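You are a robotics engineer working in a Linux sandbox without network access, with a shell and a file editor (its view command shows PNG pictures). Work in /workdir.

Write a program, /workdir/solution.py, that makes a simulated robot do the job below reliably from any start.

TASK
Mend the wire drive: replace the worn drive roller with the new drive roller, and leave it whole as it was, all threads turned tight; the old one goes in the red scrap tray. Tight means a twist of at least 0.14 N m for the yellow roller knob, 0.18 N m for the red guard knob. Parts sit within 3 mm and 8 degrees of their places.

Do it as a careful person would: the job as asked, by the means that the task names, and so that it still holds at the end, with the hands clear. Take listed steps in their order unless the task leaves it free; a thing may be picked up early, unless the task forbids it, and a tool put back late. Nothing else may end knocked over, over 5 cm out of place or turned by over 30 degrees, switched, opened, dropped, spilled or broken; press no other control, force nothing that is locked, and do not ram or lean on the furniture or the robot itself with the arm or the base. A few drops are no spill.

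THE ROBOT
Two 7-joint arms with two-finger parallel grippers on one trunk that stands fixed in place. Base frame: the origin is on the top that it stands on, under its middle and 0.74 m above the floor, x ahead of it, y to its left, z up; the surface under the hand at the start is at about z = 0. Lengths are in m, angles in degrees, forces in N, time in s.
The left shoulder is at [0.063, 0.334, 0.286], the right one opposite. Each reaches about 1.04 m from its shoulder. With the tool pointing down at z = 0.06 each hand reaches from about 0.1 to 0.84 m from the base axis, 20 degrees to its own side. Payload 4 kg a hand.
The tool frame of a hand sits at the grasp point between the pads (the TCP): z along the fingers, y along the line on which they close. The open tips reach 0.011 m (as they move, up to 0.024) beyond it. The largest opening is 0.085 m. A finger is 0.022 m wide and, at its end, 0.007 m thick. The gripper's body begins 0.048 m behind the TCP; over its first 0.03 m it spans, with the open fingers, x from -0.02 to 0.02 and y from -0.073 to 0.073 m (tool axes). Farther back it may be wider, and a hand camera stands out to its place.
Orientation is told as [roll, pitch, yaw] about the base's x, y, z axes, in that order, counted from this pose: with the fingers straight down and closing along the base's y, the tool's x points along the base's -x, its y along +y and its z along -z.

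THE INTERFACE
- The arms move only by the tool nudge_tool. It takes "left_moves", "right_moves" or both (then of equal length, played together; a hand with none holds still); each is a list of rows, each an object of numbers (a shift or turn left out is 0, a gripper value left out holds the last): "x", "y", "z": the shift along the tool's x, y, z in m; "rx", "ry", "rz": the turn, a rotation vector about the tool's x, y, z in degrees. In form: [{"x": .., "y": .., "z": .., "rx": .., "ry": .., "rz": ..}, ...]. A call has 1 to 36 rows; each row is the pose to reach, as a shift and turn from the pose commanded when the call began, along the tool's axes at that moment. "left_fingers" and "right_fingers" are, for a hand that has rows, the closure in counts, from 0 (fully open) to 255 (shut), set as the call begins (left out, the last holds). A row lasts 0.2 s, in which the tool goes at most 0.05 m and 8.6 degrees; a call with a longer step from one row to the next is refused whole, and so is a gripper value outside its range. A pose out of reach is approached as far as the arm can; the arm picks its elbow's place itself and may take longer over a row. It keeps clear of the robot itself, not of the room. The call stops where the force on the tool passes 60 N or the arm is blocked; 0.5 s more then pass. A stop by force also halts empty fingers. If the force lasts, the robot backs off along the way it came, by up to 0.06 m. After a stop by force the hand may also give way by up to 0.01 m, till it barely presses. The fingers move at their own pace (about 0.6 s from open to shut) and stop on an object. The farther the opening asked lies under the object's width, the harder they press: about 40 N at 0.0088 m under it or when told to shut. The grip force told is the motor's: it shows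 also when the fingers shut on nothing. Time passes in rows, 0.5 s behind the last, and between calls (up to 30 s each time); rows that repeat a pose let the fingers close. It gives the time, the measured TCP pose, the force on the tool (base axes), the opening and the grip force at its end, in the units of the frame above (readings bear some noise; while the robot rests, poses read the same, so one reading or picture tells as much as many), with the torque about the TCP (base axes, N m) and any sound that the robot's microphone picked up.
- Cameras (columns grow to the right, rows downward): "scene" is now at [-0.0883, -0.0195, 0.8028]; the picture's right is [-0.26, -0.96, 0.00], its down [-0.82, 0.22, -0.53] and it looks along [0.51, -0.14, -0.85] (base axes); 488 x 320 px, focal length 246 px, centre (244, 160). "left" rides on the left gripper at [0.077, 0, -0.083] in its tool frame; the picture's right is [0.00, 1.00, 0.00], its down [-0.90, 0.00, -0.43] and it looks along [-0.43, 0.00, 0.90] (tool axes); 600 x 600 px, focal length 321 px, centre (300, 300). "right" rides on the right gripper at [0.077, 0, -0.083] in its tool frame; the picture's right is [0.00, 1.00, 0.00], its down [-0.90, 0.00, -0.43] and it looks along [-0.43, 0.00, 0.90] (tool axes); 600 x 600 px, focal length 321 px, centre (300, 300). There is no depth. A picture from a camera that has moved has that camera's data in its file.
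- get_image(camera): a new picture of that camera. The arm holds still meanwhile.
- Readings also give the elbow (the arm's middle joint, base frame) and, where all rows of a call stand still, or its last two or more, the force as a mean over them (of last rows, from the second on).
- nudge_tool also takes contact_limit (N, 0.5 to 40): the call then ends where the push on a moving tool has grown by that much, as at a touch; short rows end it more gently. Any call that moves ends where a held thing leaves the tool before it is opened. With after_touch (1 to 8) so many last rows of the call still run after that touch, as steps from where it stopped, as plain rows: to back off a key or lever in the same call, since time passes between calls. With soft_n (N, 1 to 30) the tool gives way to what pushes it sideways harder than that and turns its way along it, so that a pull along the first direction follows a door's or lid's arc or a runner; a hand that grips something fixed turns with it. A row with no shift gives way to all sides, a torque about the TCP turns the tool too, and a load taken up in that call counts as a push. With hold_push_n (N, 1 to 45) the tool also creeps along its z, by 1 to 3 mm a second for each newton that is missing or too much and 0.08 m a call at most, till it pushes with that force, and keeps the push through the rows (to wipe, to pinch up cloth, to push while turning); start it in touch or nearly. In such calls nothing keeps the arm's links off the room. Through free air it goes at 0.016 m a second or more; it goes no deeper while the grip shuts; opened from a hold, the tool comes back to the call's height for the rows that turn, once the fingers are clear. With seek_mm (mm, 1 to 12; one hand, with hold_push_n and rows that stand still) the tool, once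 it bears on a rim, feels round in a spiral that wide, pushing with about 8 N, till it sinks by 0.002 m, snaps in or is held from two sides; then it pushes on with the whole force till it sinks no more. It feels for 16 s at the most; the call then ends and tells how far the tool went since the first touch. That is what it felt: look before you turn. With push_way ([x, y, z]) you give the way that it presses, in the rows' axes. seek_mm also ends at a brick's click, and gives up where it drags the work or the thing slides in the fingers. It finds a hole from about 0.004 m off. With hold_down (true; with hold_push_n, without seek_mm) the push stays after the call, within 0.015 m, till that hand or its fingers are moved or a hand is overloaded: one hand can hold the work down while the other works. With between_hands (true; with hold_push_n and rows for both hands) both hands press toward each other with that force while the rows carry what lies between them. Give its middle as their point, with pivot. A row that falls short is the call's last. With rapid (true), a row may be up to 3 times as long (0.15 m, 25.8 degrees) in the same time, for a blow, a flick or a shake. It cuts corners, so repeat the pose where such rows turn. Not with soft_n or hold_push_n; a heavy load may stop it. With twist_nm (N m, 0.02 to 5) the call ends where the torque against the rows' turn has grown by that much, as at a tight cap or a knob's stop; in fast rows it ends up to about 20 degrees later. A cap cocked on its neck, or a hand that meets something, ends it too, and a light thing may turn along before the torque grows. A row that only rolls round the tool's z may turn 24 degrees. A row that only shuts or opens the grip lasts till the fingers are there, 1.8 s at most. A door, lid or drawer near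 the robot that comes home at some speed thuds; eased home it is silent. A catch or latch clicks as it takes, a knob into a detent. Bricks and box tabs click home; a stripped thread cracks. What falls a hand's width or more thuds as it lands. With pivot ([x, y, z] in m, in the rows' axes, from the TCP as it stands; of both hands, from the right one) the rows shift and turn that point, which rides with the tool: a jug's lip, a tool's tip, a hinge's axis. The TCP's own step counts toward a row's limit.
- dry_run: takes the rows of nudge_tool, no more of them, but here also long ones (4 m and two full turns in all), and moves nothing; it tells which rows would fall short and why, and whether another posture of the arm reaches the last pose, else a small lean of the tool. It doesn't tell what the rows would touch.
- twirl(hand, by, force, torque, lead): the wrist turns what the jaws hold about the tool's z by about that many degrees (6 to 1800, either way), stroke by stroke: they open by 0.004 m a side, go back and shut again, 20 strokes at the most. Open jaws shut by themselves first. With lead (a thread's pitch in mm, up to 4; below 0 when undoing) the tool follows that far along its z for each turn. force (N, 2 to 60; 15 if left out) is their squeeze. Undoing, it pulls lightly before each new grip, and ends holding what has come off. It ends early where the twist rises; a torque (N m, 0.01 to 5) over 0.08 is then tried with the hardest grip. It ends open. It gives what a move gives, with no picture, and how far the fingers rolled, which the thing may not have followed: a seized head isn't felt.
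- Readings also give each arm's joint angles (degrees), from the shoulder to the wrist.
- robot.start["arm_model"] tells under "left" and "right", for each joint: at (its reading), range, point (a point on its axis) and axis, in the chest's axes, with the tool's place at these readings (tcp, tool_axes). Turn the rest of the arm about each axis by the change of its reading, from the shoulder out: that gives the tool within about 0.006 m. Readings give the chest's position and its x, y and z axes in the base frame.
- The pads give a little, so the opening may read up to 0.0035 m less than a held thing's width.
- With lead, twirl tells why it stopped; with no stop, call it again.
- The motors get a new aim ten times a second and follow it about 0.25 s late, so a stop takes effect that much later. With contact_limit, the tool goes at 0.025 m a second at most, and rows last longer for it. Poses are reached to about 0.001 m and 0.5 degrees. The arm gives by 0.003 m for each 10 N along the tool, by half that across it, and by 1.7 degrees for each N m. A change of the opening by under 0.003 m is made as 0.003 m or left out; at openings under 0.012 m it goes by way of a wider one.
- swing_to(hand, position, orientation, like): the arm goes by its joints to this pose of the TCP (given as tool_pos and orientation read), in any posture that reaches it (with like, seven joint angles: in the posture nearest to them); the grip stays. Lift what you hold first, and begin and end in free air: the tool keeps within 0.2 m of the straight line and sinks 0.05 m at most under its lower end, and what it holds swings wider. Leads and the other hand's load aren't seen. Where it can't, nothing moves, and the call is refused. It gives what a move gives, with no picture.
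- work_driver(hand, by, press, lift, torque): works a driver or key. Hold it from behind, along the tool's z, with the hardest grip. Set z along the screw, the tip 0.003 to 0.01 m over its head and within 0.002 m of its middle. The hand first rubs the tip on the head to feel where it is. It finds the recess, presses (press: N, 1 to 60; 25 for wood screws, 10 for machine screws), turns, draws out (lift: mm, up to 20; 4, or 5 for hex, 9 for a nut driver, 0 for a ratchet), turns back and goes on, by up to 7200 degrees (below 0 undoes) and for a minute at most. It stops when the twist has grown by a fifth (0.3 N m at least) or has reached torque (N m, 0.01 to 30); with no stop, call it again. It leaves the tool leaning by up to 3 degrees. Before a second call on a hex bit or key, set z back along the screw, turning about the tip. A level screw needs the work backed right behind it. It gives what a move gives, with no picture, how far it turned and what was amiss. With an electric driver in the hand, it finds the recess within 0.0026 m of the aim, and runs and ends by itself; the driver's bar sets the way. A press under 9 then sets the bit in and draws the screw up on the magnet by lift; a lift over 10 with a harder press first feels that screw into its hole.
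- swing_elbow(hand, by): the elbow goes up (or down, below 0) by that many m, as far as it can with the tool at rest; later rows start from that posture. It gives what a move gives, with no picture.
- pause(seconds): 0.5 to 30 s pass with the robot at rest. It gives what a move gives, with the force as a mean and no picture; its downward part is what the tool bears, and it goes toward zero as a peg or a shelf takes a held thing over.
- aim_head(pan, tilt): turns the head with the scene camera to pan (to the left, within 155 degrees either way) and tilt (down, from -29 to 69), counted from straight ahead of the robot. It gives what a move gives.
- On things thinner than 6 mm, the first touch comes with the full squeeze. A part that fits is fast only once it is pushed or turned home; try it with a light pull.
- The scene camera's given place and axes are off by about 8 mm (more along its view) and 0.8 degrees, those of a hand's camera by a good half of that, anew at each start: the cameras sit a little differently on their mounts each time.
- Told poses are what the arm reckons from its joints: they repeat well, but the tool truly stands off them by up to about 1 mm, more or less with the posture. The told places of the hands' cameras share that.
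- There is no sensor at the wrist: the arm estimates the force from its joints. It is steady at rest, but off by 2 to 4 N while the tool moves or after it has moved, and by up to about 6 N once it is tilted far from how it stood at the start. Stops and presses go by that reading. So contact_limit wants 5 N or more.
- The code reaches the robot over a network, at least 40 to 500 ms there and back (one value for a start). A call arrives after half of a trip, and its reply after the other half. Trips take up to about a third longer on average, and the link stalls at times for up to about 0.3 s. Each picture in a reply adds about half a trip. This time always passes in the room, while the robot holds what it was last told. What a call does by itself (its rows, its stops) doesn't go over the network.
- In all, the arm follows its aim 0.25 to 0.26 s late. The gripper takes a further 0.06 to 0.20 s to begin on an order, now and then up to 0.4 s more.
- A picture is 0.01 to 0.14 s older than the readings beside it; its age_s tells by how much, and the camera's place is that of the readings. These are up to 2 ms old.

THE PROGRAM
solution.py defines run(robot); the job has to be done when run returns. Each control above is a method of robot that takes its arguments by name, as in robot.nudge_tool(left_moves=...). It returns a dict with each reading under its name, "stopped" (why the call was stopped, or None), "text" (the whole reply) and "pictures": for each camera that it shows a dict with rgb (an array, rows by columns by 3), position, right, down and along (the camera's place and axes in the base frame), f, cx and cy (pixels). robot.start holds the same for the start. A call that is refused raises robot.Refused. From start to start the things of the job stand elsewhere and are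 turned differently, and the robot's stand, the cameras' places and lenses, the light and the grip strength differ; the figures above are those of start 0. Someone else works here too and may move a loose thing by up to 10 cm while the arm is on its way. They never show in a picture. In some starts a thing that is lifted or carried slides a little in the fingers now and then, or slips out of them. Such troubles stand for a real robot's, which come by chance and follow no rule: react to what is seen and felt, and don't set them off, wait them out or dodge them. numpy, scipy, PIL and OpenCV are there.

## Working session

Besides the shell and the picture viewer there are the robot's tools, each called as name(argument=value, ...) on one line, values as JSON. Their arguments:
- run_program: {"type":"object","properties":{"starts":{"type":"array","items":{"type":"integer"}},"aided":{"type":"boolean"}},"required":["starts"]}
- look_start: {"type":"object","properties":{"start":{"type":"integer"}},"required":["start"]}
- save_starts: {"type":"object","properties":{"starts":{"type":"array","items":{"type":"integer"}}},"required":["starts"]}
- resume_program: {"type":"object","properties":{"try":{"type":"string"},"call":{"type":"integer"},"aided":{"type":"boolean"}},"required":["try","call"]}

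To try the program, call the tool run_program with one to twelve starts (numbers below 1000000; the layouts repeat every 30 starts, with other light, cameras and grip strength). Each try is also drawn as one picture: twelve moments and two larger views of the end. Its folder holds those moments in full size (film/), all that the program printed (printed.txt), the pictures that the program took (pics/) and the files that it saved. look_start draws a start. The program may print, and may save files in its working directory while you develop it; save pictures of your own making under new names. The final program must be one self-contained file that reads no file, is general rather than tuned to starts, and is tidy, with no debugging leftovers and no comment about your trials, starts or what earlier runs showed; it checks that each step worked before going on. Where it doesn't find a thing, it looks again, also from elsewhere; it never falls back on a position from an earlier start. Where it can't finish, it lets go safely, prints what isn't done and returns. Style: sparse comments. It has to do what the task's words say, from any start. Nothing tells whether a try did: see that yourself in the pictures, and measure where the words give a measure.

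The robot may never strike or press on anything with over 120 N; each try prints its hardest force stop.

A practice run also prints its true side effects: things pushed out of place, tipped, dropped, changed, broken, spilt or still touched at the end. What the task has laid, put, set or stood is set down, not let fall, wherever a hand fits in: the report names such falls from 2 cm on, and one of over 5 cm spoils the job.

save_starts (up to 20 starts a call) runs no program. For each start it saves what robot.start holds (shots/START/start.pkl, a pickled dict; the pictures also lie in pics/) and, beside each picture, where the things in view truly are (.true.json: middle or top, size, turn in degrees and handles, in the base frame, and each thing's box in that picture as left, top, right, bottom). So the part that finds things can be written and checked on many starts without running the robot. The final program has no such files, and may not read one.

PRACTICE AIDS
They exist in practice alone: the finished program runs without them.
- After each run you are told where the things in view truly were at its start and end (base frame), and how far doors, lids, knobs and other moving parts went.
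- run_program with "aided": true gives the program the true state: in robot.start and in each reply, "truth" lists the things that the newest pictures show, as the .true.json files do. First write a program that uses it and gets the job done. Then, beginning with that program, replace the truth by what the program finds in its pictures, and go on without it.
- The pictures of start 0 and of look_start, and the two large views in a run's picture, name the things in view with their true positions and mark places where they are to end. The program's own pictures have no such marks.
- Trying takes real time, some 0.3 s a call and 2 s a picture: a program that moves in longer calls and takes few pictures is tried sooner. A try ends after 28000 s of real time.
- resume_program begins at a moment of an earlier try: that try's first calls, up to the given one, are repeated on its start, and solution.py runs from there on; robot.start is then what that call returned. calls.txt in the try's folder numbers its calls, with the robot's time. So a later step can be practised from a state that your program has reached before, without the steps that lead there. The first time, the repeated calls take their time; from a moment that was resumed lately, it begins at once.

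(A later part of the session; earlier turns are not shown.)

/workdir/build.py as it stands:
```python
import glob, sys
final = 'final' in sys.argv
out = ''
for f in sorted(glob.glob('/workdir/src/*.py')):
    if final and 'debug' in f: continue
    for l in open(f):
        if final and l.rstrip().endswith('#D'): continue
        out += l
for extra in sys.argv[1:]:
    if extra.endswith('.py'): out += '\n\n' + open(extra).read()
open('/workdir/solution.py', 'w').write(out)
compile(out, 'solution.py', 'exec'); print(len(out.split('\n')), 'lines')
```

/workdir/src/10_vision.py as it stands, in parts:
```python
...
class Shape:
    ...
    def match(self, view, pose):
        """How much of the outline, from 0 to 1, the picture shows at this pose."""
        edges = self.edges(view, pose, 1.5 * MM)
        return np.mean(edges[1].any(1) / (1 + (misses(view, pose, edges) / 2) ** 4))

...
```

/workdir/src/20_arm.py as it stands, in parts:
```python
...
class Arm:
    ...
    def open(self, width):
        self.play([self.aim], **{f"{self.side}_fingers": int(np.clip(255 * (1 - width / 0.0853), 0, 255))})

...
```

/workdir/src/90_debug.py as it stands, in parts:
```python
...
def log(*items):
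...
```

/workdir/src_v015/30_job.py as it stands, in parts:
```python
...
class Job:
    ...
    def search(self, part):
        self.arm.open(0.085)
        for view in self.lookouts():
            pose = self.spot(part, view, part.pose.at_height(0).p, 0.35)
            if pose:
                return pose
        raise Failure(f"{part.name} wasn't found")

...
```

```bash
cd /workdir; for r in runs/033_*; do echo $r; grep -E "^ *[0-9.]+ (T|tight) " $r/log.txt | cut -c9-260; done; grep -h -i -E "crack" runs/033_*/log.txt | head
```

```text
runs/033_start125
tight -0.010 0.330 (12 26 31 36 15 17 15 4 21 23 33 33 37 39)
T yellow roller knob 31.700 (75.000 75.000 75.000 75.000)
tight -0.054 0.384 (5 13 3 9 4 7 30 25 33 35 31 32 29 26 31 35 37 35 35 31 29 40 41 49)
T red guard knob 31.500 (64.000 62.000 61.000 60.000)
runs/033_start133
tight -0.066 0.336 (19 21 33 9 32 25 18 10 14 15 29 22 40 35 44)
T yellow roller knob 33.800 (15.000 15.000 15.000 15.000)
tight -0.121 0.369 (15 16 16 12 -12 -6 6 7 21 23 10 36 42 34 26 28 9 41 45 45 44)
T red guard knob 34.100 (67.000 61.000 60.000 59.000)
runs/033_start137
tight 0.133 0.433 (30 29 51 51 57)
T yellow roller knob 42.100 (-88.000 -88.000 -88.000 -88.000)
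tight 0.143 0.367 (0 16 -2 1 2 5 16 22 16 6 21 30 15 37 43 37 30 27 31 29 38 48 39)
T red guard knob 41.200 (64.000 54.000 52.000 51.000)
runs/033_start149
tight 0.000 0.404 (38 33 47 38 46)
T yellow roller knob 35.400 (61.000 61.000 61.000 61.000)
tight -0.001 0.379 (31 30 14 13 23 25 8 5 6 17 11 10 10 13 10 1 -6 -1 7 24 28 45 48 44)
T red guard knob 36.400 (63.000 60.000 59.000 58.000)
```

```bash
cd /workdir; python build.py; cp -r src src_v033
```

```text
1240 lines
```

run_program(starts=[150,152,153,156,157,161,164,165,166,168])

```text
start 150: the program ran to its end; ended at 1133 s after 304 calls; force stops 0; side effects: none; picture: runs/034_start150/film.png
truly, at the start (base frame, m): new drive roller middle [0.244, -0.007, 0.006], turned 36.0 degrees; clear roller guard middle [0.325, -0.115, 0.108], turned -90.0 degrees; yellow roller knob middle [0.325, -0.115, 0.097], turned -90.0 degrees; red guard knob middle [0.325, -0.06, 0.122], turned -90.0 degrees; worn drive roller middle [0.325, -0.115, 0.082], turned -90.0 degrees; red scrap tray top [0.3, -0.34, 0.004], turned -90.0 degrees; drive leaflet middle [0.517, -0.076, 0.133], turned -96.0 degrees; mains rocker middle [0.395, 0.205, 0.017], turned -110.0 degrees; red scrap tray middle [0.3, -0.34, 0.015], turned -90.0 degrees; blue pointer knob middle [0.317, 0.205, 0.011], turned -130.0 degrees
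truly, at the end (base frame, m): new drive roller middle [0.325, -0.115, 0.082], turned 91.0 degrees; clear roller guard middle [0.325, -0.115, 0.108], turned -90.0 degrees; yellow roller knob middle [0.325, -0.115, 0.097], turned 14.0 degrees; red guard knob middle [0.325, -0.06, 0.123], turned 65.0 degrees; worn drive roller middle [0.311, -0.341, 0.01], turned -90.0 degrees; red scrap tray top [0.3, -0.34, 0.004], turned -90.0 degrees; drive leaflet middle [0.517, -0.076, 0.133], turned -96.0 degrees; panel leaflet middle [0.579, 0.465, 0.133], turned -90.0 degrees; blue pointer knob middle [0.317, 0.205, 0.011], turned -130.0 degrees; mains rocker middle [0.395, 0.205, 0.017], turned -110.0 degrees; red cable socket middle [0.24, 0.205, 0.017], turned -90.0 degrees; red scrap tray middle [0.3, -0.34, 0.015], turned -90.0 degrees
The yellow knob took a twist of 0.35 N m.
The red knob took a twist of 0.36 N m.
Done: the new roller is fitted, both knobs are tight and the worn roller is in the tray.

start 152: the program ran to its end; ended at 1224 s after 307 calls; force stops 0; side effects: none; picture: runs/034_start152/film.png
truly, at the start (base frame, m): new drive roller middle [0.259, -0.122, 0.006], turned -98.0 degrees; clear roller guard middle [0.375, -0.165, 0.108], turned -90.0 degrees; yellow roller knob middle [0.375, -0.165, 0.097], turned -90.0 degrees; red guard knob middle [0.375, -0.11, 0.122], turned -90.0 degrees; worn drive roller middle [0.375, -0.165, 0.082], turned -90.0 degrees; red scrap tray top [0.35, -0.39, 0.004], turned -90.0 degrees; drive leaflet middle [0.599, -0.161, 0.133], turned -88.0 degrees; red scrap tray middle [0.35, -0.39, 0.015], turned -90.0 degrees; mains rocker middle [0.445, 0.155, 0.017], turned -110.0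 degrees; blue pointer knob middle [0.367, 0.155, 0.011], turned -130.0 degrees; red cable socket middle [0.29, 0.155, 0.017], turned -90.0 degrees; yellow lamp lens middle [0.42, 0.23, 0.019], turned -90.0 degrees; green lamp lens middle [0.375, 0.23, 0.019], turned -90.0 degrees; panel fuse middle [0.33, 0.23, 0.023], turned 180.0 degrees
truly, at the end (base frame, m): new drive roller middle [0.375, -0.165, 0.082], turned 0.0 degrees; clear roller guard middle [0.375, -0.165, 0.108], turned -91.0 degrees; yellow roller knob middle [0.375, -0.165, 0.097], turned 87.0 degrees; red guard knob middle [0.375, -0.11, 0.123], turned 60.0 degrees; worn drive roller middle [0.361, -0.39, 0.01], turned -90.0 degrees; red scrap tray top [0.35, -0.39, 0.004], turned -90.0 degrees; drive leaflet middle [0.599, -0.161, 0.133], turned -88.0 degrees; blue pointer knob middle [0.367, 0.155, 0.011], turned -130.0 degrees; mains rocker middle [0.445, 0.155, 0.017], turned -110.0 degrees; red cable socket middle [0.29, 0.155, 0.017], turned -90.0 degrees; red scrap tray middle [0.35, -0.39, 0.015], turned -90.0 degrees; panel leaflet middle [0.629, 0.415, 0.133], turned -90.0 degrees; green lamp lens middle [0.375, 0.23, 0.019], turned -90.0 degrees; panel fuse middle [0.33, 0.23, 0.023], turned 180.0 degrees; yellow lamp lens middle [0.42, 0.23, 0.019], turned -90.0 degrees
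The yellow knob took a twist of 0.34 N m.
The red knob took a twist of 0.37 N m.
Done: the new roller is fitted, both knobs are tight and the worn roller is in the tray.

start 153: the program ran to its end; ended at 1208 s after 361 calls; force stops 0; side effects: none; picture: runs/034_start153/film.png
truly, at the start (base frame, m): new drive roller middle [0.237, -0.081, 0.006], turned 19.0 degrees; clear roller guard middle [0.325, -0.165, 0.108], turned -90.0 degrees; yellow roller knob middle [0.325, -0.165, 0.097], turned -90.0 degrees; red guard knob middle [0.325, -0.11, 0.122], turned -90.0 degrees; worn drive roller middle [0.325, -0.165, 0.082], turned -90.0 degrees; red scrap tray top [0.3, -0.39, 0.004], turned -90.0 degrees; drive leaflet middle [0.533, -0.179, 0.133], turned -101.0 degrees; red scrap tray middle [0.3, -0.39, 0.015], turned -90.0 degrees; mains rocker middle [0.395, 0.155, 0.017], turned -110.0 degrees
truly, at the end (base frame, m): new drive roller middle [0.325, -0.165, 0.082], turned 0.0 degrees; clear roller guard middle [0.325, -0.165, 0.108], turned -91.0 degrees; yellow roller knob middle [0.325, -0.165, 0.097], turned -23.0 degrees; red guard knob middle [0.325, -0.11, 0.123], turned 58.0 degrees; worn drive roller middle [0.312, -0.39, 0.01], turned -90.0 degrees; red scrap tray top [0.3, -0.39, 0.004], turned -90.0 degrees; drive leaflet middle [0.533, -0.179, 0.133], turned -101.0 degrees; panel leaflet middle [0.579, 0.415, 0.133], turned -90.0 degrees; blue pointer knob middle [0.317, 0.155, 0.011], turned -130.0 degrees; mains rocker middle [0.395, 0.155, 0.017], turned -110.0 degrees; red cable socket middle [0.24, 0.155, 0.017], turned -90.0 degrees; red scrap tray middle [0.3, -0.39, 0.015], turned -90.0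 degrees; green lamp lens middle [0.325, 0.23, 0.019], turned -90.0 degrees; panel fuse middle [0.28, 0.23, 0.023], turned 180.0 degrees; yellow lamp lens middle [0.37, 0.23, 0.019], turned -90.0 degrees
  533.0 FAILURE the yellow knob slipped out of the fingers
  557.1 located the yellow knob [356.71 -19.2    0.  ] 3.175 0.000 False
The yellow knob took a twist of 0.35 N m.
  882.6 FAILURE the guard slipped out of the fingers
  899.5 located the guard [218.32  77.04   0.  ] 83.916 0.000 False
The red knob took a twist of 0.27 N m.
Done: the new roller is fitted, both knobs are tight and the worn roller is in the tray.

start 156: the program ran to its end; ended at 1296 s after 330 calls; force stops 0; side effects: none; picture: runs/034_start156/film.png
truly, at the start (base frame, m): new drive roller middle [0.111, 0.005, 0.006], turned -56.0 degrees; clear roller guard middle [0.325, -0.165, 0.108], turned -90.0 degrees; yellow roller knob middle [0.325, -0.165, 0.097], turned -90.0 degrees; red guard knob middle [0.325, -0.11, 0.122], turned -90.0 degrees; worn drive roller middle [0.325, -0.165, 0.082], turned -90.0 degrees; red scrap tray top [0.3, -0.39, 0.004], turned -90.0 degrees; drive leaflet middle [0.53, -0.126, 0.133], turned -79.0 degrees; mains rocker middle [0.395, 0.155, 0.017], turned -110.0 degrees; red scrap tray middle [0.3, -0.39, 0.015], turned -90.0 degrees; blue pointer knob middle [0.317, 0.155, 0.011], turned -130.0 degrees
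truly, at the end (base frame, m): new drive roller middle [0.325, -0.165, 0.082], turned -1.0 degrees; clear roller guard middle [0.325, -0.165, 0.108], turned -90.0 degrees; yellow roller knob middle [0.325, -0.165, 0.097], turned -134.0 degrees; red guard knob middle [0.325, -0.11, 0.123], turned 53.0 degrees; worn drive roller middle [0.312, -0.389, 0.01], turned -89.0 degrees; red scrap tray top [0.3, -0.39, 0.004], turned -90.0 degrees; drive leaflet middle [0.53, -0.126, 0.133], turned -79.0 degrees; panel leaflet middle [0.579, 0.415, 0.133], turned -90.0 degrees; blue pointer knob middle [0.317, 0.155, 0.011], turned -130.0 degrees; mains rocker middle [0.395, 0.155, 0.017], turned -110.0 degrees; red cable socket middle [0.24, 0.155, 0.017], turned -90.0 degrees; red scrap tray middle [0.3, -0.39, 0.015], turned -90.0 degrees
  652.1 FAILURE the new roller slipped out of the fingers
  671.0 located the new roller [108.42   6.28   0.  ] 37.481 0.000 False
  696.8 FAILURE the new roller slipped out of the fingers
  714.6 located the new roller [113.45  10.13   0.  ] 41.967 0.000 False
The yellow knob took a twist of 0.33 N m.
The red knob took a twist of 0.36 N m.
Done: the new roller is fitted, both knobs are tight and the worn roller is in the tray.

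start 157: the program ran to its end; ended at 1256 s after 336 calls; force stops 0; side effects: none; picture: runs/034_start157/film.png
truly, at the start (base frame, m): new drive roller middle [0.292, -0.094, 0.006], turned -164.0 degrees; clear roller guard middle [0.375, -0.165, 0.108], turned -90.0 degrees; yellow roller knob middle [0.375, -0.165, 0.097], turned -90.0 degrees; red guard knob middle [0.375, -0.11, 0.122], turned -90.0 degrees; worn drive roller middle [0.375, -0.165, 0.082], turned -90.0 degrees; red scrap tray top [0.35, -0.39, 0.004], turned -90.0 degrees; drive leaflet middle [0.597, -0.201, 0.133], turned -95.0 degrees; mains rocker middle [0.445, 0.155, 0.017], turned -110.0 degrees; red scrap tray middle [0.35, -0.39, 0.015], turned -90.0 degrees; blue pointer knob middle [0.367, 0.155, 0.011], turned -130.0 degrees; red cable socket middle [0.29, 0.155, 0.017], turned -90.0 degrees; yellow lamp lens middle [0.42, 0.23, 0.019], turned -90.0 degrees; green lamp lens middle [0.375, 0.23, 0.019], turned -90.0 degrees; panel fuse middle [0.33, 0.23, 0.023], turned 180.0 degrees
truly, at the end (base frame, m): new drive roller middle [0.375, -0.165, 0.082], turned -90.0 degrees; clear roller guard middle [0.375, -0.166, 0.108], turned -91.0 degrees; yellow roller knob middle [0.375, -0.165, 0.097], turned 32.0 degrees; red guard knob middle [0.375, -0.11, 0.123], turned 63.0 degrees; worn drive roller middle [0.36, -0.39, 0.01], turned -90.0 degrees; red scrap tray top [0.35, -0.39, 0.004], turned -90.0 degrees; drive leaflet middle [0.597, -0.201, 0.133], turned -95.0 degrees; blue pointer knob middle [0.367, 0.155, 0.011], turned -130.0 degrees; mains rocker middle [0.445, 0.155, 0.017], turned -110.0 degrees; red cable socket middle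 [0.29, 0.155, 0.017], turned -90.0 degrees; red scrap tray middle [0.35, -0.39, 0.015], turned -90.0 degrees; panel leaflet middle [0.629, 0.415, 0.133], turned -90.0 degrees; green lamp lens middle [0.375, 0.23, 0.019], turned -90.0 degrees; panel fuse middle [0.33, 0.23, 0.023], turned 180.0 degrees; yellow lamp lens middle [0.42, 0.23, 0.019], turned -90.0 degrees
  657.1 FAILURE the new roller slipped out of the fingers
  675.2 located the new roller [ 205.81 -129.86    0.  ] -160.000 0.000 False
The yellow knob took a twist of 0.34 N m.
The red knob took a twist of 0.39 N m.
Done: the new roller is fitted, both knobs are tight and the worn roller is in the tray.

start 161: the program ran to its end; ended at 1226 s after 307 calls; force stops 0; side effects: none; picture: runs/034_start161/film.png
truly, at the start (base frame, m): new drive roller middle [0.219, 0.025, 0.006], turned -111.0 degrees; clear roller guard middle [0.325, -0.115, 0.108], turned -90.0 degrees; yellow roller knob middle [0.325, -0.115, 0.097], turned -90.0 degrees; red guard knob middle [0.325, -0.06, 0.122], turned -90.0 degrees; worn drive roller middle [0.325, -0.115, 0.082], turned -90.0 degrees; red scrap tray top [0.3, -0.34, 0.004], turned -90.0 degrees; drive leaflet middle [0.548, -0.114, 0.133], turned -94.0 degrees; red scrap tray middle [0.3, -0.34, 0.015], turned -90.0 degrees
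truly, at the end (base frame, m): new drive roller middle [0.325, -0.115, 0.082], turned -90.0 degrees; clear roller guard middle [0.325, -0.115, 0.108], turned -90.0 degrees; yellow roller knob middle [0.325, -0.115, 0.097], turned 105.0 degrees; red guard knob middle [0.325, -0.06, 0.123], turned 66.0 degrees; worn drive roller middle [0.312, -0.339, 0.01], turned -90.0 degrees; red scrap tray top [0.3, -0.34, 0.004], turned -90.0 degrees; drive leaflet middle [0.548, -0.114, 0.133], turned -94.0 degrees; panel leaflet middle [0.579, 0.465, 0.133], turned -90.0 degrees; blue pointer knob middle [0.317, 0.205, 0.011], turned -130.0 degrees; mains rocker middle [0.395, 0.205, 0.017], turned -110.0 degrees; red cable socket middle [0.24, 0.205, 0.017], turned -90.0 degrees; red scrap tray middle [0.3, -0.34, 0.015], turned -90.0 degrees; yellow lamp lens middle [0.37, 0.28, 0.019], turned -90.0 degrees; green lamp lens middle [0.325, 0.28, 0.019], turned -90.0 degrees; panel fuse middle [0.28, 0.28, 0.023], turned 180.0 degrees
The yellow knob took a twist of 0.40 N m.
The red knob took a twist of 0.36 N m.
Done: the new roller is fitted, both knobs are tight and the worn roller is in the tray.

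start 164: the program ran to its end; ended at 1191 s after 297 calls; force stops 0; side effects: none; picture: runs/034_start164/film.png
truly, at the start (base frame, m): new drive roller middle [0.304, 0.021, 0.006], turned 127.0 degrees; clear roller guard middle [0.275, -0.165, 0.108], turned -90.0 degrees; yellow roller knob middle [0.275, -0.165, 0.097], turned -90.0 degrees; red guard knob middle [0.275, -0.11, 0.122], turned -90.0 degrees; worn drive roller middle [0.275, -0.165, 0.082], turned -90.0 degrees; red scrap tray top [0.25, -0.39, 0.004], turned -90.0 degrees; drive leaflet middle [0.461, -0.247, 0.133], turned -88.0 degrees; red scrap tray middle [0.25, -0.39, 0.015], turned -90.0 degrees
truly, at the end (base frame, m): new drive roller middle [0.275, -0.165, 0.082], turned -180.0 degrees; clear roller guard middle [0.275, -0.166, 0.108], turned -90.0 degrees; yellow roller knob middle [0.275, -0.165, 0.097], turned 75.0 degrees; red guard knob middle [0.275, -0.11, 0.123], turned 45.0 degrees; worn drive roller middle [0.262, -0.391, 0.01], turned -91.0 degrees; red scrap tray top [0.25, -0.39, 0.004], turned -90.0 degrees; drive leaflet middle [0.461, -0.247, 0.133], turned -88.0 degrees; panel leaflet middle [0.529, 0.415, 0.133], turned -90.0 degrees; blue pointer knob middle [0.267, 0.155, 0.011], turned -130.0 degrees; mains rocker middle [0.345, 0.155, 0.017], turned -110.0 degrees; red cable socket middle [0.19, 0.155, 0.017], turned -90.0 degrees; red scrap tray middle [0.25, -0.39, 0.015], turned -90.0 degrees; green lamp lens middle [0.275, 0.23, 0.019], turned -90.0 degrees; panel fuse middle [0.23, 0.23, 0.023], turned 180.0 degrees; yellow lamp lens middle [0.32, 0.23, 0.019], turned -90.0 degrees
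The yellow knob took a twist of 0.35 N m.
The red knob took a twist of 0.39 N m.
Done: the new roller is fitted, both knobs are tight and the worn roller is in the tray.

start 165: the program ran to its end; ended at 1317 s after 317 calls; force stops 0; side effects: none; picture: runs/034_start165/film.png
truly, at the start (base frame, m): new drive roller middle [0.194, 0.028, 0.006], turned 100.0 degrees; clear roller guard middle [0.275, -0.115, 0.108], turned -90.0 degrees; yellow roller knob middle [0.275, -0.115, 0.097], turned -90.0 degrees; red guard knob middle [0.275, -0.06, 0.122], turned -90.0 degrees; worn drive roller middle [0.275, -0.115, 0.082], turned -90.0 degrees; red scrap tray top [0.25, -0.34, 0.004], turned -90.0 degrees; drive leaflet middle [0.497, -0.103, 0.133], turned -94.0 degrees; red scrap tray middle [0.25, -0.34, 0.015], turned -90.0 degrees; mains rocker middle [0.345, 0.205, 0.017], turned -110.0 degrees
truly, at the end (base frame, m): new drive roller middle [0.275, -0.115, 0.082], turned -180.0 degrees; clear roller guard middle [0.275, -0.115, 0.108], turned -90.0 degrees; yellow roller knob middle [0.275, -0.115, 0.097], turned 103.0 degrees; red guard knob middle [0.275, -0.06, 0.123], turned 73.0 degrees; worn drive roller middle [0.262, -0.339, 0.01], turned -91.0 degrees; red scrap tray top [0.25, -0.34, 0.004], turned -90.0 degrees; drive leaflet middle [0.497, -0.103, 0.133], turned -94.0 degrees; panel leaflet middle [0.529, 0.465, 0.133], turned -90.0 degrees; blue pointer knob middle [0.267, 0.205, 0.011], turned -130.0 degrees; mains rocker middle [0.345, 0.205, 0.017], turned -110.0 degrees; red cable socket middle [0.19, 0.205, 0.017], turned -90.0 degrees; red scrap tray middle [0.25, -0.34, 0.015], turned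 -90.0 degrees; yellow lamp lens middle [0.32, 0.28, 0.019], turned -90.0 degrees; green lamp lens middle [0.275, 0.28, 0.019], turned -90.0 degrees; panel fuse middle [0.23, 0.28, 0.023], turned 180.0 degrees
The yellow knob took a twist of 0.34 N m.
The red knob took a twist of 0.36 N m.
Done: the new roller is fitted, both knobs are tight and the worn roller is in the tray.

start 166: the program ran to its end; ended at 588 s after 116 calls; force stops 0; side effects: none; picture: runs/034_start166/film.png
truly, at the start (base frame, m): new drive roller middle [0.188, -0.032, 0.006], turned -53.0 degrees; clear roller guard middle [0.275, -0.165, 0.108], turned -90.0 degrees; yellow roller knob middle [0.275, -0.165, 0.097], turned -90.0 degrees; red guard knob middle [0.275, -0.11, 0.122], turned -90.0 degrees; worn drive roller middle [0.275, -0.165, 0.082], turned -90.0 degrees; red scrap tray top [0.25, -0.39, 0.004], turned -90.0 degrees; drive leaflet middle [0.476, -0.167, 0.133], turned -95.0 degrees; red scrap tray middle [0.25, -0.39, 0.015], turned -90.0 degrees; mains rocker middle [0.345, 0.155, 0.017], turned -110.0 degrees
truly, at the end (base frame, m): new drive roller middle [0.188, -0.032, 0.006], turned -53.0 degrees; clear roller guard middle [0.24, 0.082, 0.006], turned 0.0 degrees; yellow roller knob middle [0.12, 0.189, 0.009], turned -1.0 degrees; red guard knob middle [0.287, -0.003, 0.009], turned -1.0 degrees; worn drive roller middle [0.275, -0.165, 0.082], turned -90.0 degrees; red scrap tray top [0.25, -0.39, 0.004], turned -90.0 degrees; red cable socket middle [0.19, 0.155, 0.017], turned -90.0 degrees; panel fuse middle [0.23, 0.23, 0.023], turned 180.0 degrees; green lamp lens middle [0.275, 0.23, 0.019], turned -90.0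 degrees; blue pointer knob middle [0.267, 0.155, 0.011], turned -130.0 degrees; yellow lamp lens middle [0.32, 0.23, 0.019], turned -90.0 degrees; mains rocker middle [0.345, 0.155, 0.017], turned -110.0 degrees; panel leaflet middle [0.529, 0.415, 0.133], turned -90.0 degrees
  581.7 FAILURE the arm didn't get there (None)
  582.5 FAILURE the arm didn't get there (None)
  583.2 FAILURE the arm didn't get there (None)
  584.0 FAILURE the arm didn't get there (None)
  584.7 FAILURE the arm didn't get there (None)
  585.5 FAILURE the arm didn't get there (None)
  586.3 FAILURE the arm didn't get there (None)
  587.0 FAILURE the arm didn't get there (None)
Stopped: the arm didn't get there (None). Not done: scrap the worn roller; fit the new roller; screw the yellow knob tight; fit the guard; screw the red knob tight.

start 168: the program ran to its end; ended at 1256 s after 327 calls; force stops 0; side effects: none; picture: runs/034_start168/film.png
truly, at the start (base frame, m): new drive roller middle [0.335, 0.121, 0.006], turned 148.0 degrees; clear roller guard middle [0.325, -0.115, 0.108], turned -90.0 degrees; yellow roller knob middle [0.325, -0.115, 0.097], turned -90.0 degrees; red guard knob middle [0.325, -0.06, 0.122], turned -90.0 degrees; worn drive roller middle [0.325, -0.115, 0.082], turned -90.0 degrees; red scrap tray top [0.3, -0.34, 0.004], turned -90.0 degrees; mains rocker middle [0.395, 0.205, 0.017], turned -110.0 degrees; blue pointer knob middle [0.317, 0.205, 0.011], turned -130.0 degrees; drive leaflet middle [0.531, -0.194, 0.133], turned -82.0 degrees; yellow lamp lens middle [0.37, 0.28, 0.019], turned -90.0 degrees; green lamp lens middle [0.325, 0.28, 0.019], turned -90.0 degrees; red cable socket middle [0.24, 0.205, 0.017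], turned -90.0 degrees; red scrap tray middle [0.3, -0.34, 0.015], turned -90.0 degrees; panel fuse middle [0.28, 0.28, 0.023], turned 180.0 degrees
truly, at the end (base frame, m): new drive roller middle [0.325, -0.115, 0.082], turned -90.0 degrees; clear roller guard middle [0.325, -0.115, 0.108], turned -90.0 degrees; yellow roller knob middle [0.325, -0.115, 0.097], turned 88.0 degrees; red guard knob middle [0.325, -0.06, 0.123], turned 58.0 degrees; worn drive roller middle [0.314, -0.34, 0.01], turned -96.0 degrees; red scrap tray top [0.3, -0.34, 0.004], turned -90.0 degrees; drive leaflet middle [0.531, -0.194, 0.133], turned -82.0 degrees; panel leaflet middle [0.579, 0.465, 0.133], turned -90.0 degrees; blue pointer knob middle [0.317, 0.205, 0.011], turned -130.0 degrees; mains rocker middle [0.395, 0.205, 0.017], turned -110.0 degrees; red cable socket middle [0.24, 0.205, 0.017], turned -90.0 degrees; red scrap tray middle [0.3, -0.34, 0.015], turned -90.0 degrees; yellow lamp lens middle [0.37, 0.28, 0.019], turned -90.0 degrees; green lamp lens middle [0.325, 0.28, 0.019], turned -90.0 degrees; panel fuse middle [0.28, 0.28, 0.023], turned 180.0 degrees
The yellow knob took a twist of 0.37 N m.
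The red knob took a twist of 0.35 N m.
Done: the new roller is fitted, both knobs are tight and the worn roller is in the tray.
```

```bash
cd /workdir; awk '$1>556 && $1<584' runs/034_start166/log.txt | cut -c1-330
```

```text
  562.2     r [0.2751, -0.1659, 0.1276] [-0.2, -0.2, 110.1] F [1.7, 0.2, 0.2] Tz -0.15 w 0.0269 J (-16 61 -101 131 62 79 175) fingers rolled: -290.0 | strokes: 2 | stopped: it has come off its thread and is still held
  562.9     r [0.275, -0.1659, 0.1276] [-0.2, -0.2, 110.1] F [1.7, 0.2, 0.3] Tz -0.15 w 0.0269 J (-16 61 -101 131 62 79 175) 
  562.9   pic 27 ()
  562.9 hold the yellow knob [ 0.68 -0.08 27.5 ] 249.880 0.844
  564.6     r [0.2751, -0.165, 0.1427] [-0.2, -0.2, 110.1] F [0.6, 0.1, -0.3] Tz -0.12 w 0.0269 J (-17 62 -104 130 60 82 175) 
  564.6 dry [0.118  0.19   0.0275] -90.021 every row is in reach
  565.9     r [0.2751, -0.1653, 0.1683] [-0.2, -0.2, 110.2] F [-0.7, 0.4, -1.1] Tz -0.15 w 0.0269 J (-17 62 -110 128 57 88 175) 
  570.4     r [0.155, 0.1071, 0.168] [-0.4, -0.3, -43.4] F [0.6, 0.1, -1.0] Tz -0.02 w 0.0269 J (44 39 -54 97 35 63 28) 
  573.2     r [0.119, 0.1885, 0.0556] [-0.3, 0.0, -90.0] F [0.6, 2.1, 0.2] Tz 0.13 w 0.0269 J (64 50 -35 88 33 52 -19) 
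  573.2   pic 28 ()
  573.2 hold the yellow knob [ 0.66 -0.09 27.5 ] 249.879 0.859
  576.4     r [0.1196, 0.1892, 0.0279] [-0.3, 0.0, -90.0] F [0.7, -0.1, -0.3] Tz 0.06 w 0.0269 J (64 53 -33 89 35 48 -20) stopped in row 12 (right hand): the force on the tool changed by as much as was asked; the commanded pose now lies on the row's line, as far along as the tool got
  577.5     r [0.1197, 0.1892, 0.0279] [-0.3, 0.0, -90.0] F [0.8, -0.1, -0.6] Tz 0.06 w 0.0269 J (64 53 -33 89 35 48 -20) 
  578.7     r [0.1197, 0.1892, 0.0279] [-0.3, 0.0, -90.0] F [0.8, 0.0, -0.7] Tz 0.06 w 0.0381 J (64 53 -33 89 35 48 -20) 
  580.0     r [0.1192, 0.1891, 0.0731] [-0.3, 0.0, -90.0] F [0.6, 1.5, -0.9] Tz -0.04 w 0.0381 J (63 49 -35 88 32 54 -18) 
  580.0   pic 29 ()
  580.0 spot the Knob ((0.970 [0.1178 0.1898 0.    ] -0.004))
  580.0 ===== scrap the worn roller
  581.7     r [0.1186, 0.19, 0.1826] [-0.3, 0.1, -90.0] F [-0.2, 1.0, -0.4] Tz 0.09 w 0.0381 J (62 41 -39 80 26 68 -13) right hand out of reach, approached as far as the arm can: row 5 (row 5: the arm would meet the other arm; short by 0.024 m and 0.0 degrees)
  581.7 FAILURE the arm didn't get there (None)
  582.5     r [0.1187, 0.1899, 0.1821] [-0.3, 0.0, -90.0] F [-0.3, 1.1, -0.4] Tz 0.1 w 0.0381 J (62 41 -39 80 26 68 -13) right hand out of reach, approached as far as the arm can: row 1 (row 1: the arm would meet the other arm; short by 0.009 m and 0.0 degrees)
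  582.5 FAILURE the arm didn't get there (None)
  583.2     r [0.1187, 0.1899, 0.1822] [-0.3, 0.0, -90.0] F [-0.3, 1.1, -0.3] Tz 0.1 w 0.0381 J (62 41 -39 80 26 68 -13) right hand out of reach, approached as far as the arm can: row 1 (row 1: the arm would meet the other arm; short by 0.009 m and 0.0 degrees)
  583.2 FAILURE the arm didn't get there (None)
```

View /workdir/runs/034_start166/film.png

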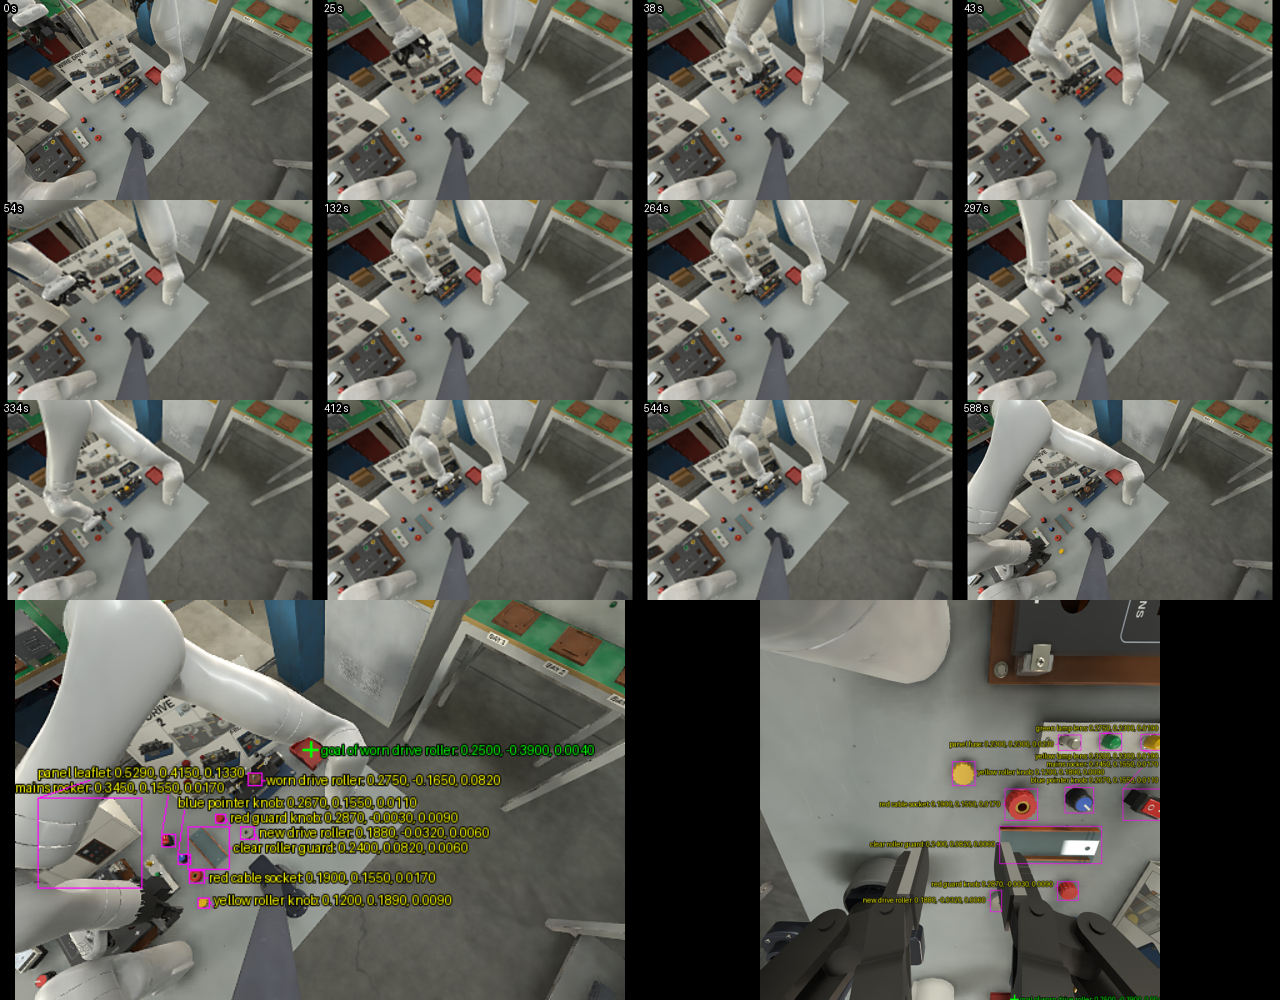

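```bash
cd /workdir; cat > parks.py <<'E'
import sys,re
for r in sys.argv[1:]:
    out=[];step=None;last=None;J3=[]
    for l in open(r+'/log.txt'):
        if '=====' in l:
            if step and 'take off' in step and last: out.append(last)
            step=l; last=None
        m=re.search(r'spot the \w+ \(\([\d.]+ \[ *([-\d.]+) +([-\d.]+) +[-\d.]+ *\] ([-\d.]+)',l)
        if m: last=f"({float(m[1]):.2f},{float(m[2]):+.2f},{float(m[3]):.0f})"
        m=re.search(r'drive \[ *([-\d.]+) +([-\d.]+)',l)
        if m: D=f"D({float(m[1]):.3f},{float(m[2]):.3f})"
        m=re.search(r' r \[.*J \((-?\d+) (-?\d+) (-?\d+)',l)
        if m: J3.append(int(m[3]))
    print(r[5:],D,*out,'J3',min(J3),max(J3), 'short', sum('out of reach' in l for l in open(r+'/log.txt')))
E
python parks.py runs/026_* runs/034_*; grep -h "out of reach" runs/026_*/log.txt runs/034_start1[5]*/log.txt runs/034_start16[1458]/log.txt | cut -c1-8,14-70,130-300 | head; grep " tight " runs/034_start153/log.txt | cut -c1-260; awk '$1>526 && $1<534' runs/034_start153/log.txt | cut -c1-220
```

```text
026_start121 D(0.374,-0.165) (0.26,-0.06,0) (0.20,+0.08,0) (0.42,-0.03,0) J3 -87 29 short 0
026_start125 D(0.274,-0.115) (0.27,+0.05,-0) (0.19,+0.13,-90) (0.32,+0.09,-2) J3 -112 62 short 0
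026_start129 D(0.327,-0.116) (0.31,+0.03,0) (0.20,-0.04,0) (0.35,+0.12,0) J3 -90 53 short 0
026_start133 D(0.323,-0.115) (0.24,+0.02,0) (0.20,+0.12,-90) (0.21,-0.06,0) J3 -94 56 short 0
026_start137 D(0.273,-0.167) (0.25,-0.01,-0) (0.24,+0.07,-90) (0.32,-0.03,-2) J3 -109 43 short 0
026_start141 D(0.323,-0.114) (0.32,+0.05,0) (0.21,-0.05,0) (0.35,+0.13,0) J3 -100 62 short 0
026_start145 D(0.326,-0.116) (0.32,+0.03,0) (0.19,+0.11,-90) (0.25,+0.02,0) J3 -89 62 short 0
026_start149 D(0.375,-0.114) (0.37,+0.05,-0) (0.23,+0.08,-0) (0.33,+0.13,-0) J3 -87 61 short 0
034_start150 D(0.324,-0.116) (0.33,+0.04,-0) (0.20,+0.11,-90) (0.21,-0.10,-0) J3 -100 44 short 0
034_start152 D(0.375,-0.164) (0.35,-0.01,0) (0.21,+0.03,1) (0.42,-0.03,0) J3 -88 43 short 0
034_start153 D(0.325,-0.166) (0.31,-0.01,0) (0.22,+0.07,-90) J3 -94 25 short 0
034_start156 D(0.324,-0.165) (0.30,-0.01,0) (0.21,-0.04,0) (0.35,+0.06,0) J3 -94 38 short 0
034_start157 D(0.373,-0.165) (0.37,-0.01,-0) (0.23,+0.05,-90) (0.39,+0.07,0) J3 -87 36 short 0
034_start161 D(0.326,-0.114) (0.32,+0.05,-2) (0.14,+0.18,-0) (0.23,-0.06,-2) J3 -94 62 short 0
034_start164 D(0.275,-0.163) (0.21,-0.01,-2) (0.12,+0.18,0) (0.22,+0.08,-1) J3 -110 20 short 0
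034_start165 D(0.274,-0.114) (0.29,+0.05,-0) (0.20,+0.13,-89) (0.19,-0.05,-4) J3 -112 62 short 0
034_start166 D(0.273,-0.164) (0.29,-0.00,0) (0.24,+0.08,-90) (0.12,+0.19,-0) J3 -110 39 short 9
034_start168 D(0.324,-0.115) (0.30,+0.03,0) (0.20,-0.04,-0) (0.37,+0.02,0) J3 -94 67 short 0
  858.8 tight -0.033 0.351 (23 40 40 36 35)
 1206.0 tight 0.083 0.271 (12 22 9 10 -13 -2 14 21 18 0 20 22 9 20 9 20 24 19 14 22 16 31 33 24 27 22 20 13 15 6 9 17 9 4 2 -1 1 -6 -2 -12 -9 -16 -16 -13 -13 -16 -8 -8 -1 -2)
  526.8     r [0.3255, -0.1642, 0.1418] [-0.6, 0.2, -0.2] F [1.4, 2.0, 0.7] Tz -0.1 w 0.027 J (-15 30 -64 123 36 50 108) 
  526.8 dry [0.37   0.022  0.0274] -90.034 every row is in reach
  528.0     r [0.3247, -0.1644, 0.168] [-0.7, 0.2, -0.1] F [1.2, 2.7, -0.2] Tz -0.03 w 0.027 J (-18 27 -68 120 32 54 112) 
  530.7     r [0.3657, 0.0038, 0.1676] [-1.0, 0.3, -80.7] F [-1.2, 2.8, 0.5] Tz 0.1 w 0.0 J (23 33 -37 96 22 59 33) heard: thud | stopped in row 11 (right hand): the held thing left the tool; the commanded pose is now th
  531.9     r [0.3656, 0.0037, 0.1675] [-0.9, 0.3, -80.6] F [-0.7, 3.4, 0.4] Tz 0.07 w 0.0 J (23 33 -37 96 22 59 33) 
  533.0     r [0.3656, 0.0036, 0.1675] [-0.9, 0.3, -80.6] F [-0.8, 3.3, 0.4] Tz 0.09 w 0.038 J (23 33 -37 96 22 59 33) 
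  533.0 FAILURE the yellow knob slipped out of the fingers
```

```bash
cd /workdir; cat > climbs.py <<'E'
import sys,re
for r in sys.argv[1:]:
    W=[];out=[]
    L=open(r+'/log.txt').read().split('\n')
    for i,l in enumerate(L):
        if re.match(r' *[\d.]+ tight ',l):
            n=len(l.split('(')[1].split())
            w=[float(re.search(r' w ([\d.]+)',x)[1])*1e3 for x in L[i-n-1:i-1]]
            rise=[x for x in L[i:i+4] if ' rise ' in x]
            z=re.search(r'\[ *\S+ +\S+ +([-\d.]+)',rise[0])[1] if rise else None
            out.append(f"{''.join(str(int(round((x-25.6)/.4))) for x in w)} z{float(z):.1f}" if z else 'none')
    print(r[5:],*out, 'stops',sum('twist at the wrist rose' in l for l in L))
E
python climbs.py runs/034_* runs/033_*
```

```text
034_start150 33333332221111 z0.2 3333333333332222111122 z-0.9 stops 2
034_start152 11112 z0.0 222222222222222111122222222222 z-0.0 stops 2
034_start153 33333 z0.1 33322200000000222222222222233333333333333332222000 z-0.3 stops 2
034_start156 333333222111 z0.1 2222222222 z-0.3 stops 2
034_start157 222333 z0.3 33322221111111122222222222 z-0.6 stops 2
034_start161 33333322221112 z0.1 333333322221111112222 z-0.3 stops 2
034_start164 3333332222111 z-0.1 333332222111122 z-0.2 stops 2
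034_start165 33333333222211122 z-0.1 22111112222222222333 z-0.1 stops 2
034_start166 stops 0
034_start168 1112 z0.1 33333222111111122222222222233333333333333332222111 z-0.3 stops 2
033_start125 33333322211112 z-0.4 333322221111111222222222 z-0.6 stops 2
033_start133 333333222211122 z0.1 333222111111112222222 z-0.1 stops 2
033_start137 22233 z-0.6 33222211111111122222222 z-0.4 stops 2
033_start149 22233 z-0.3 333333333333333222111122 z-0.8 stops 2
```

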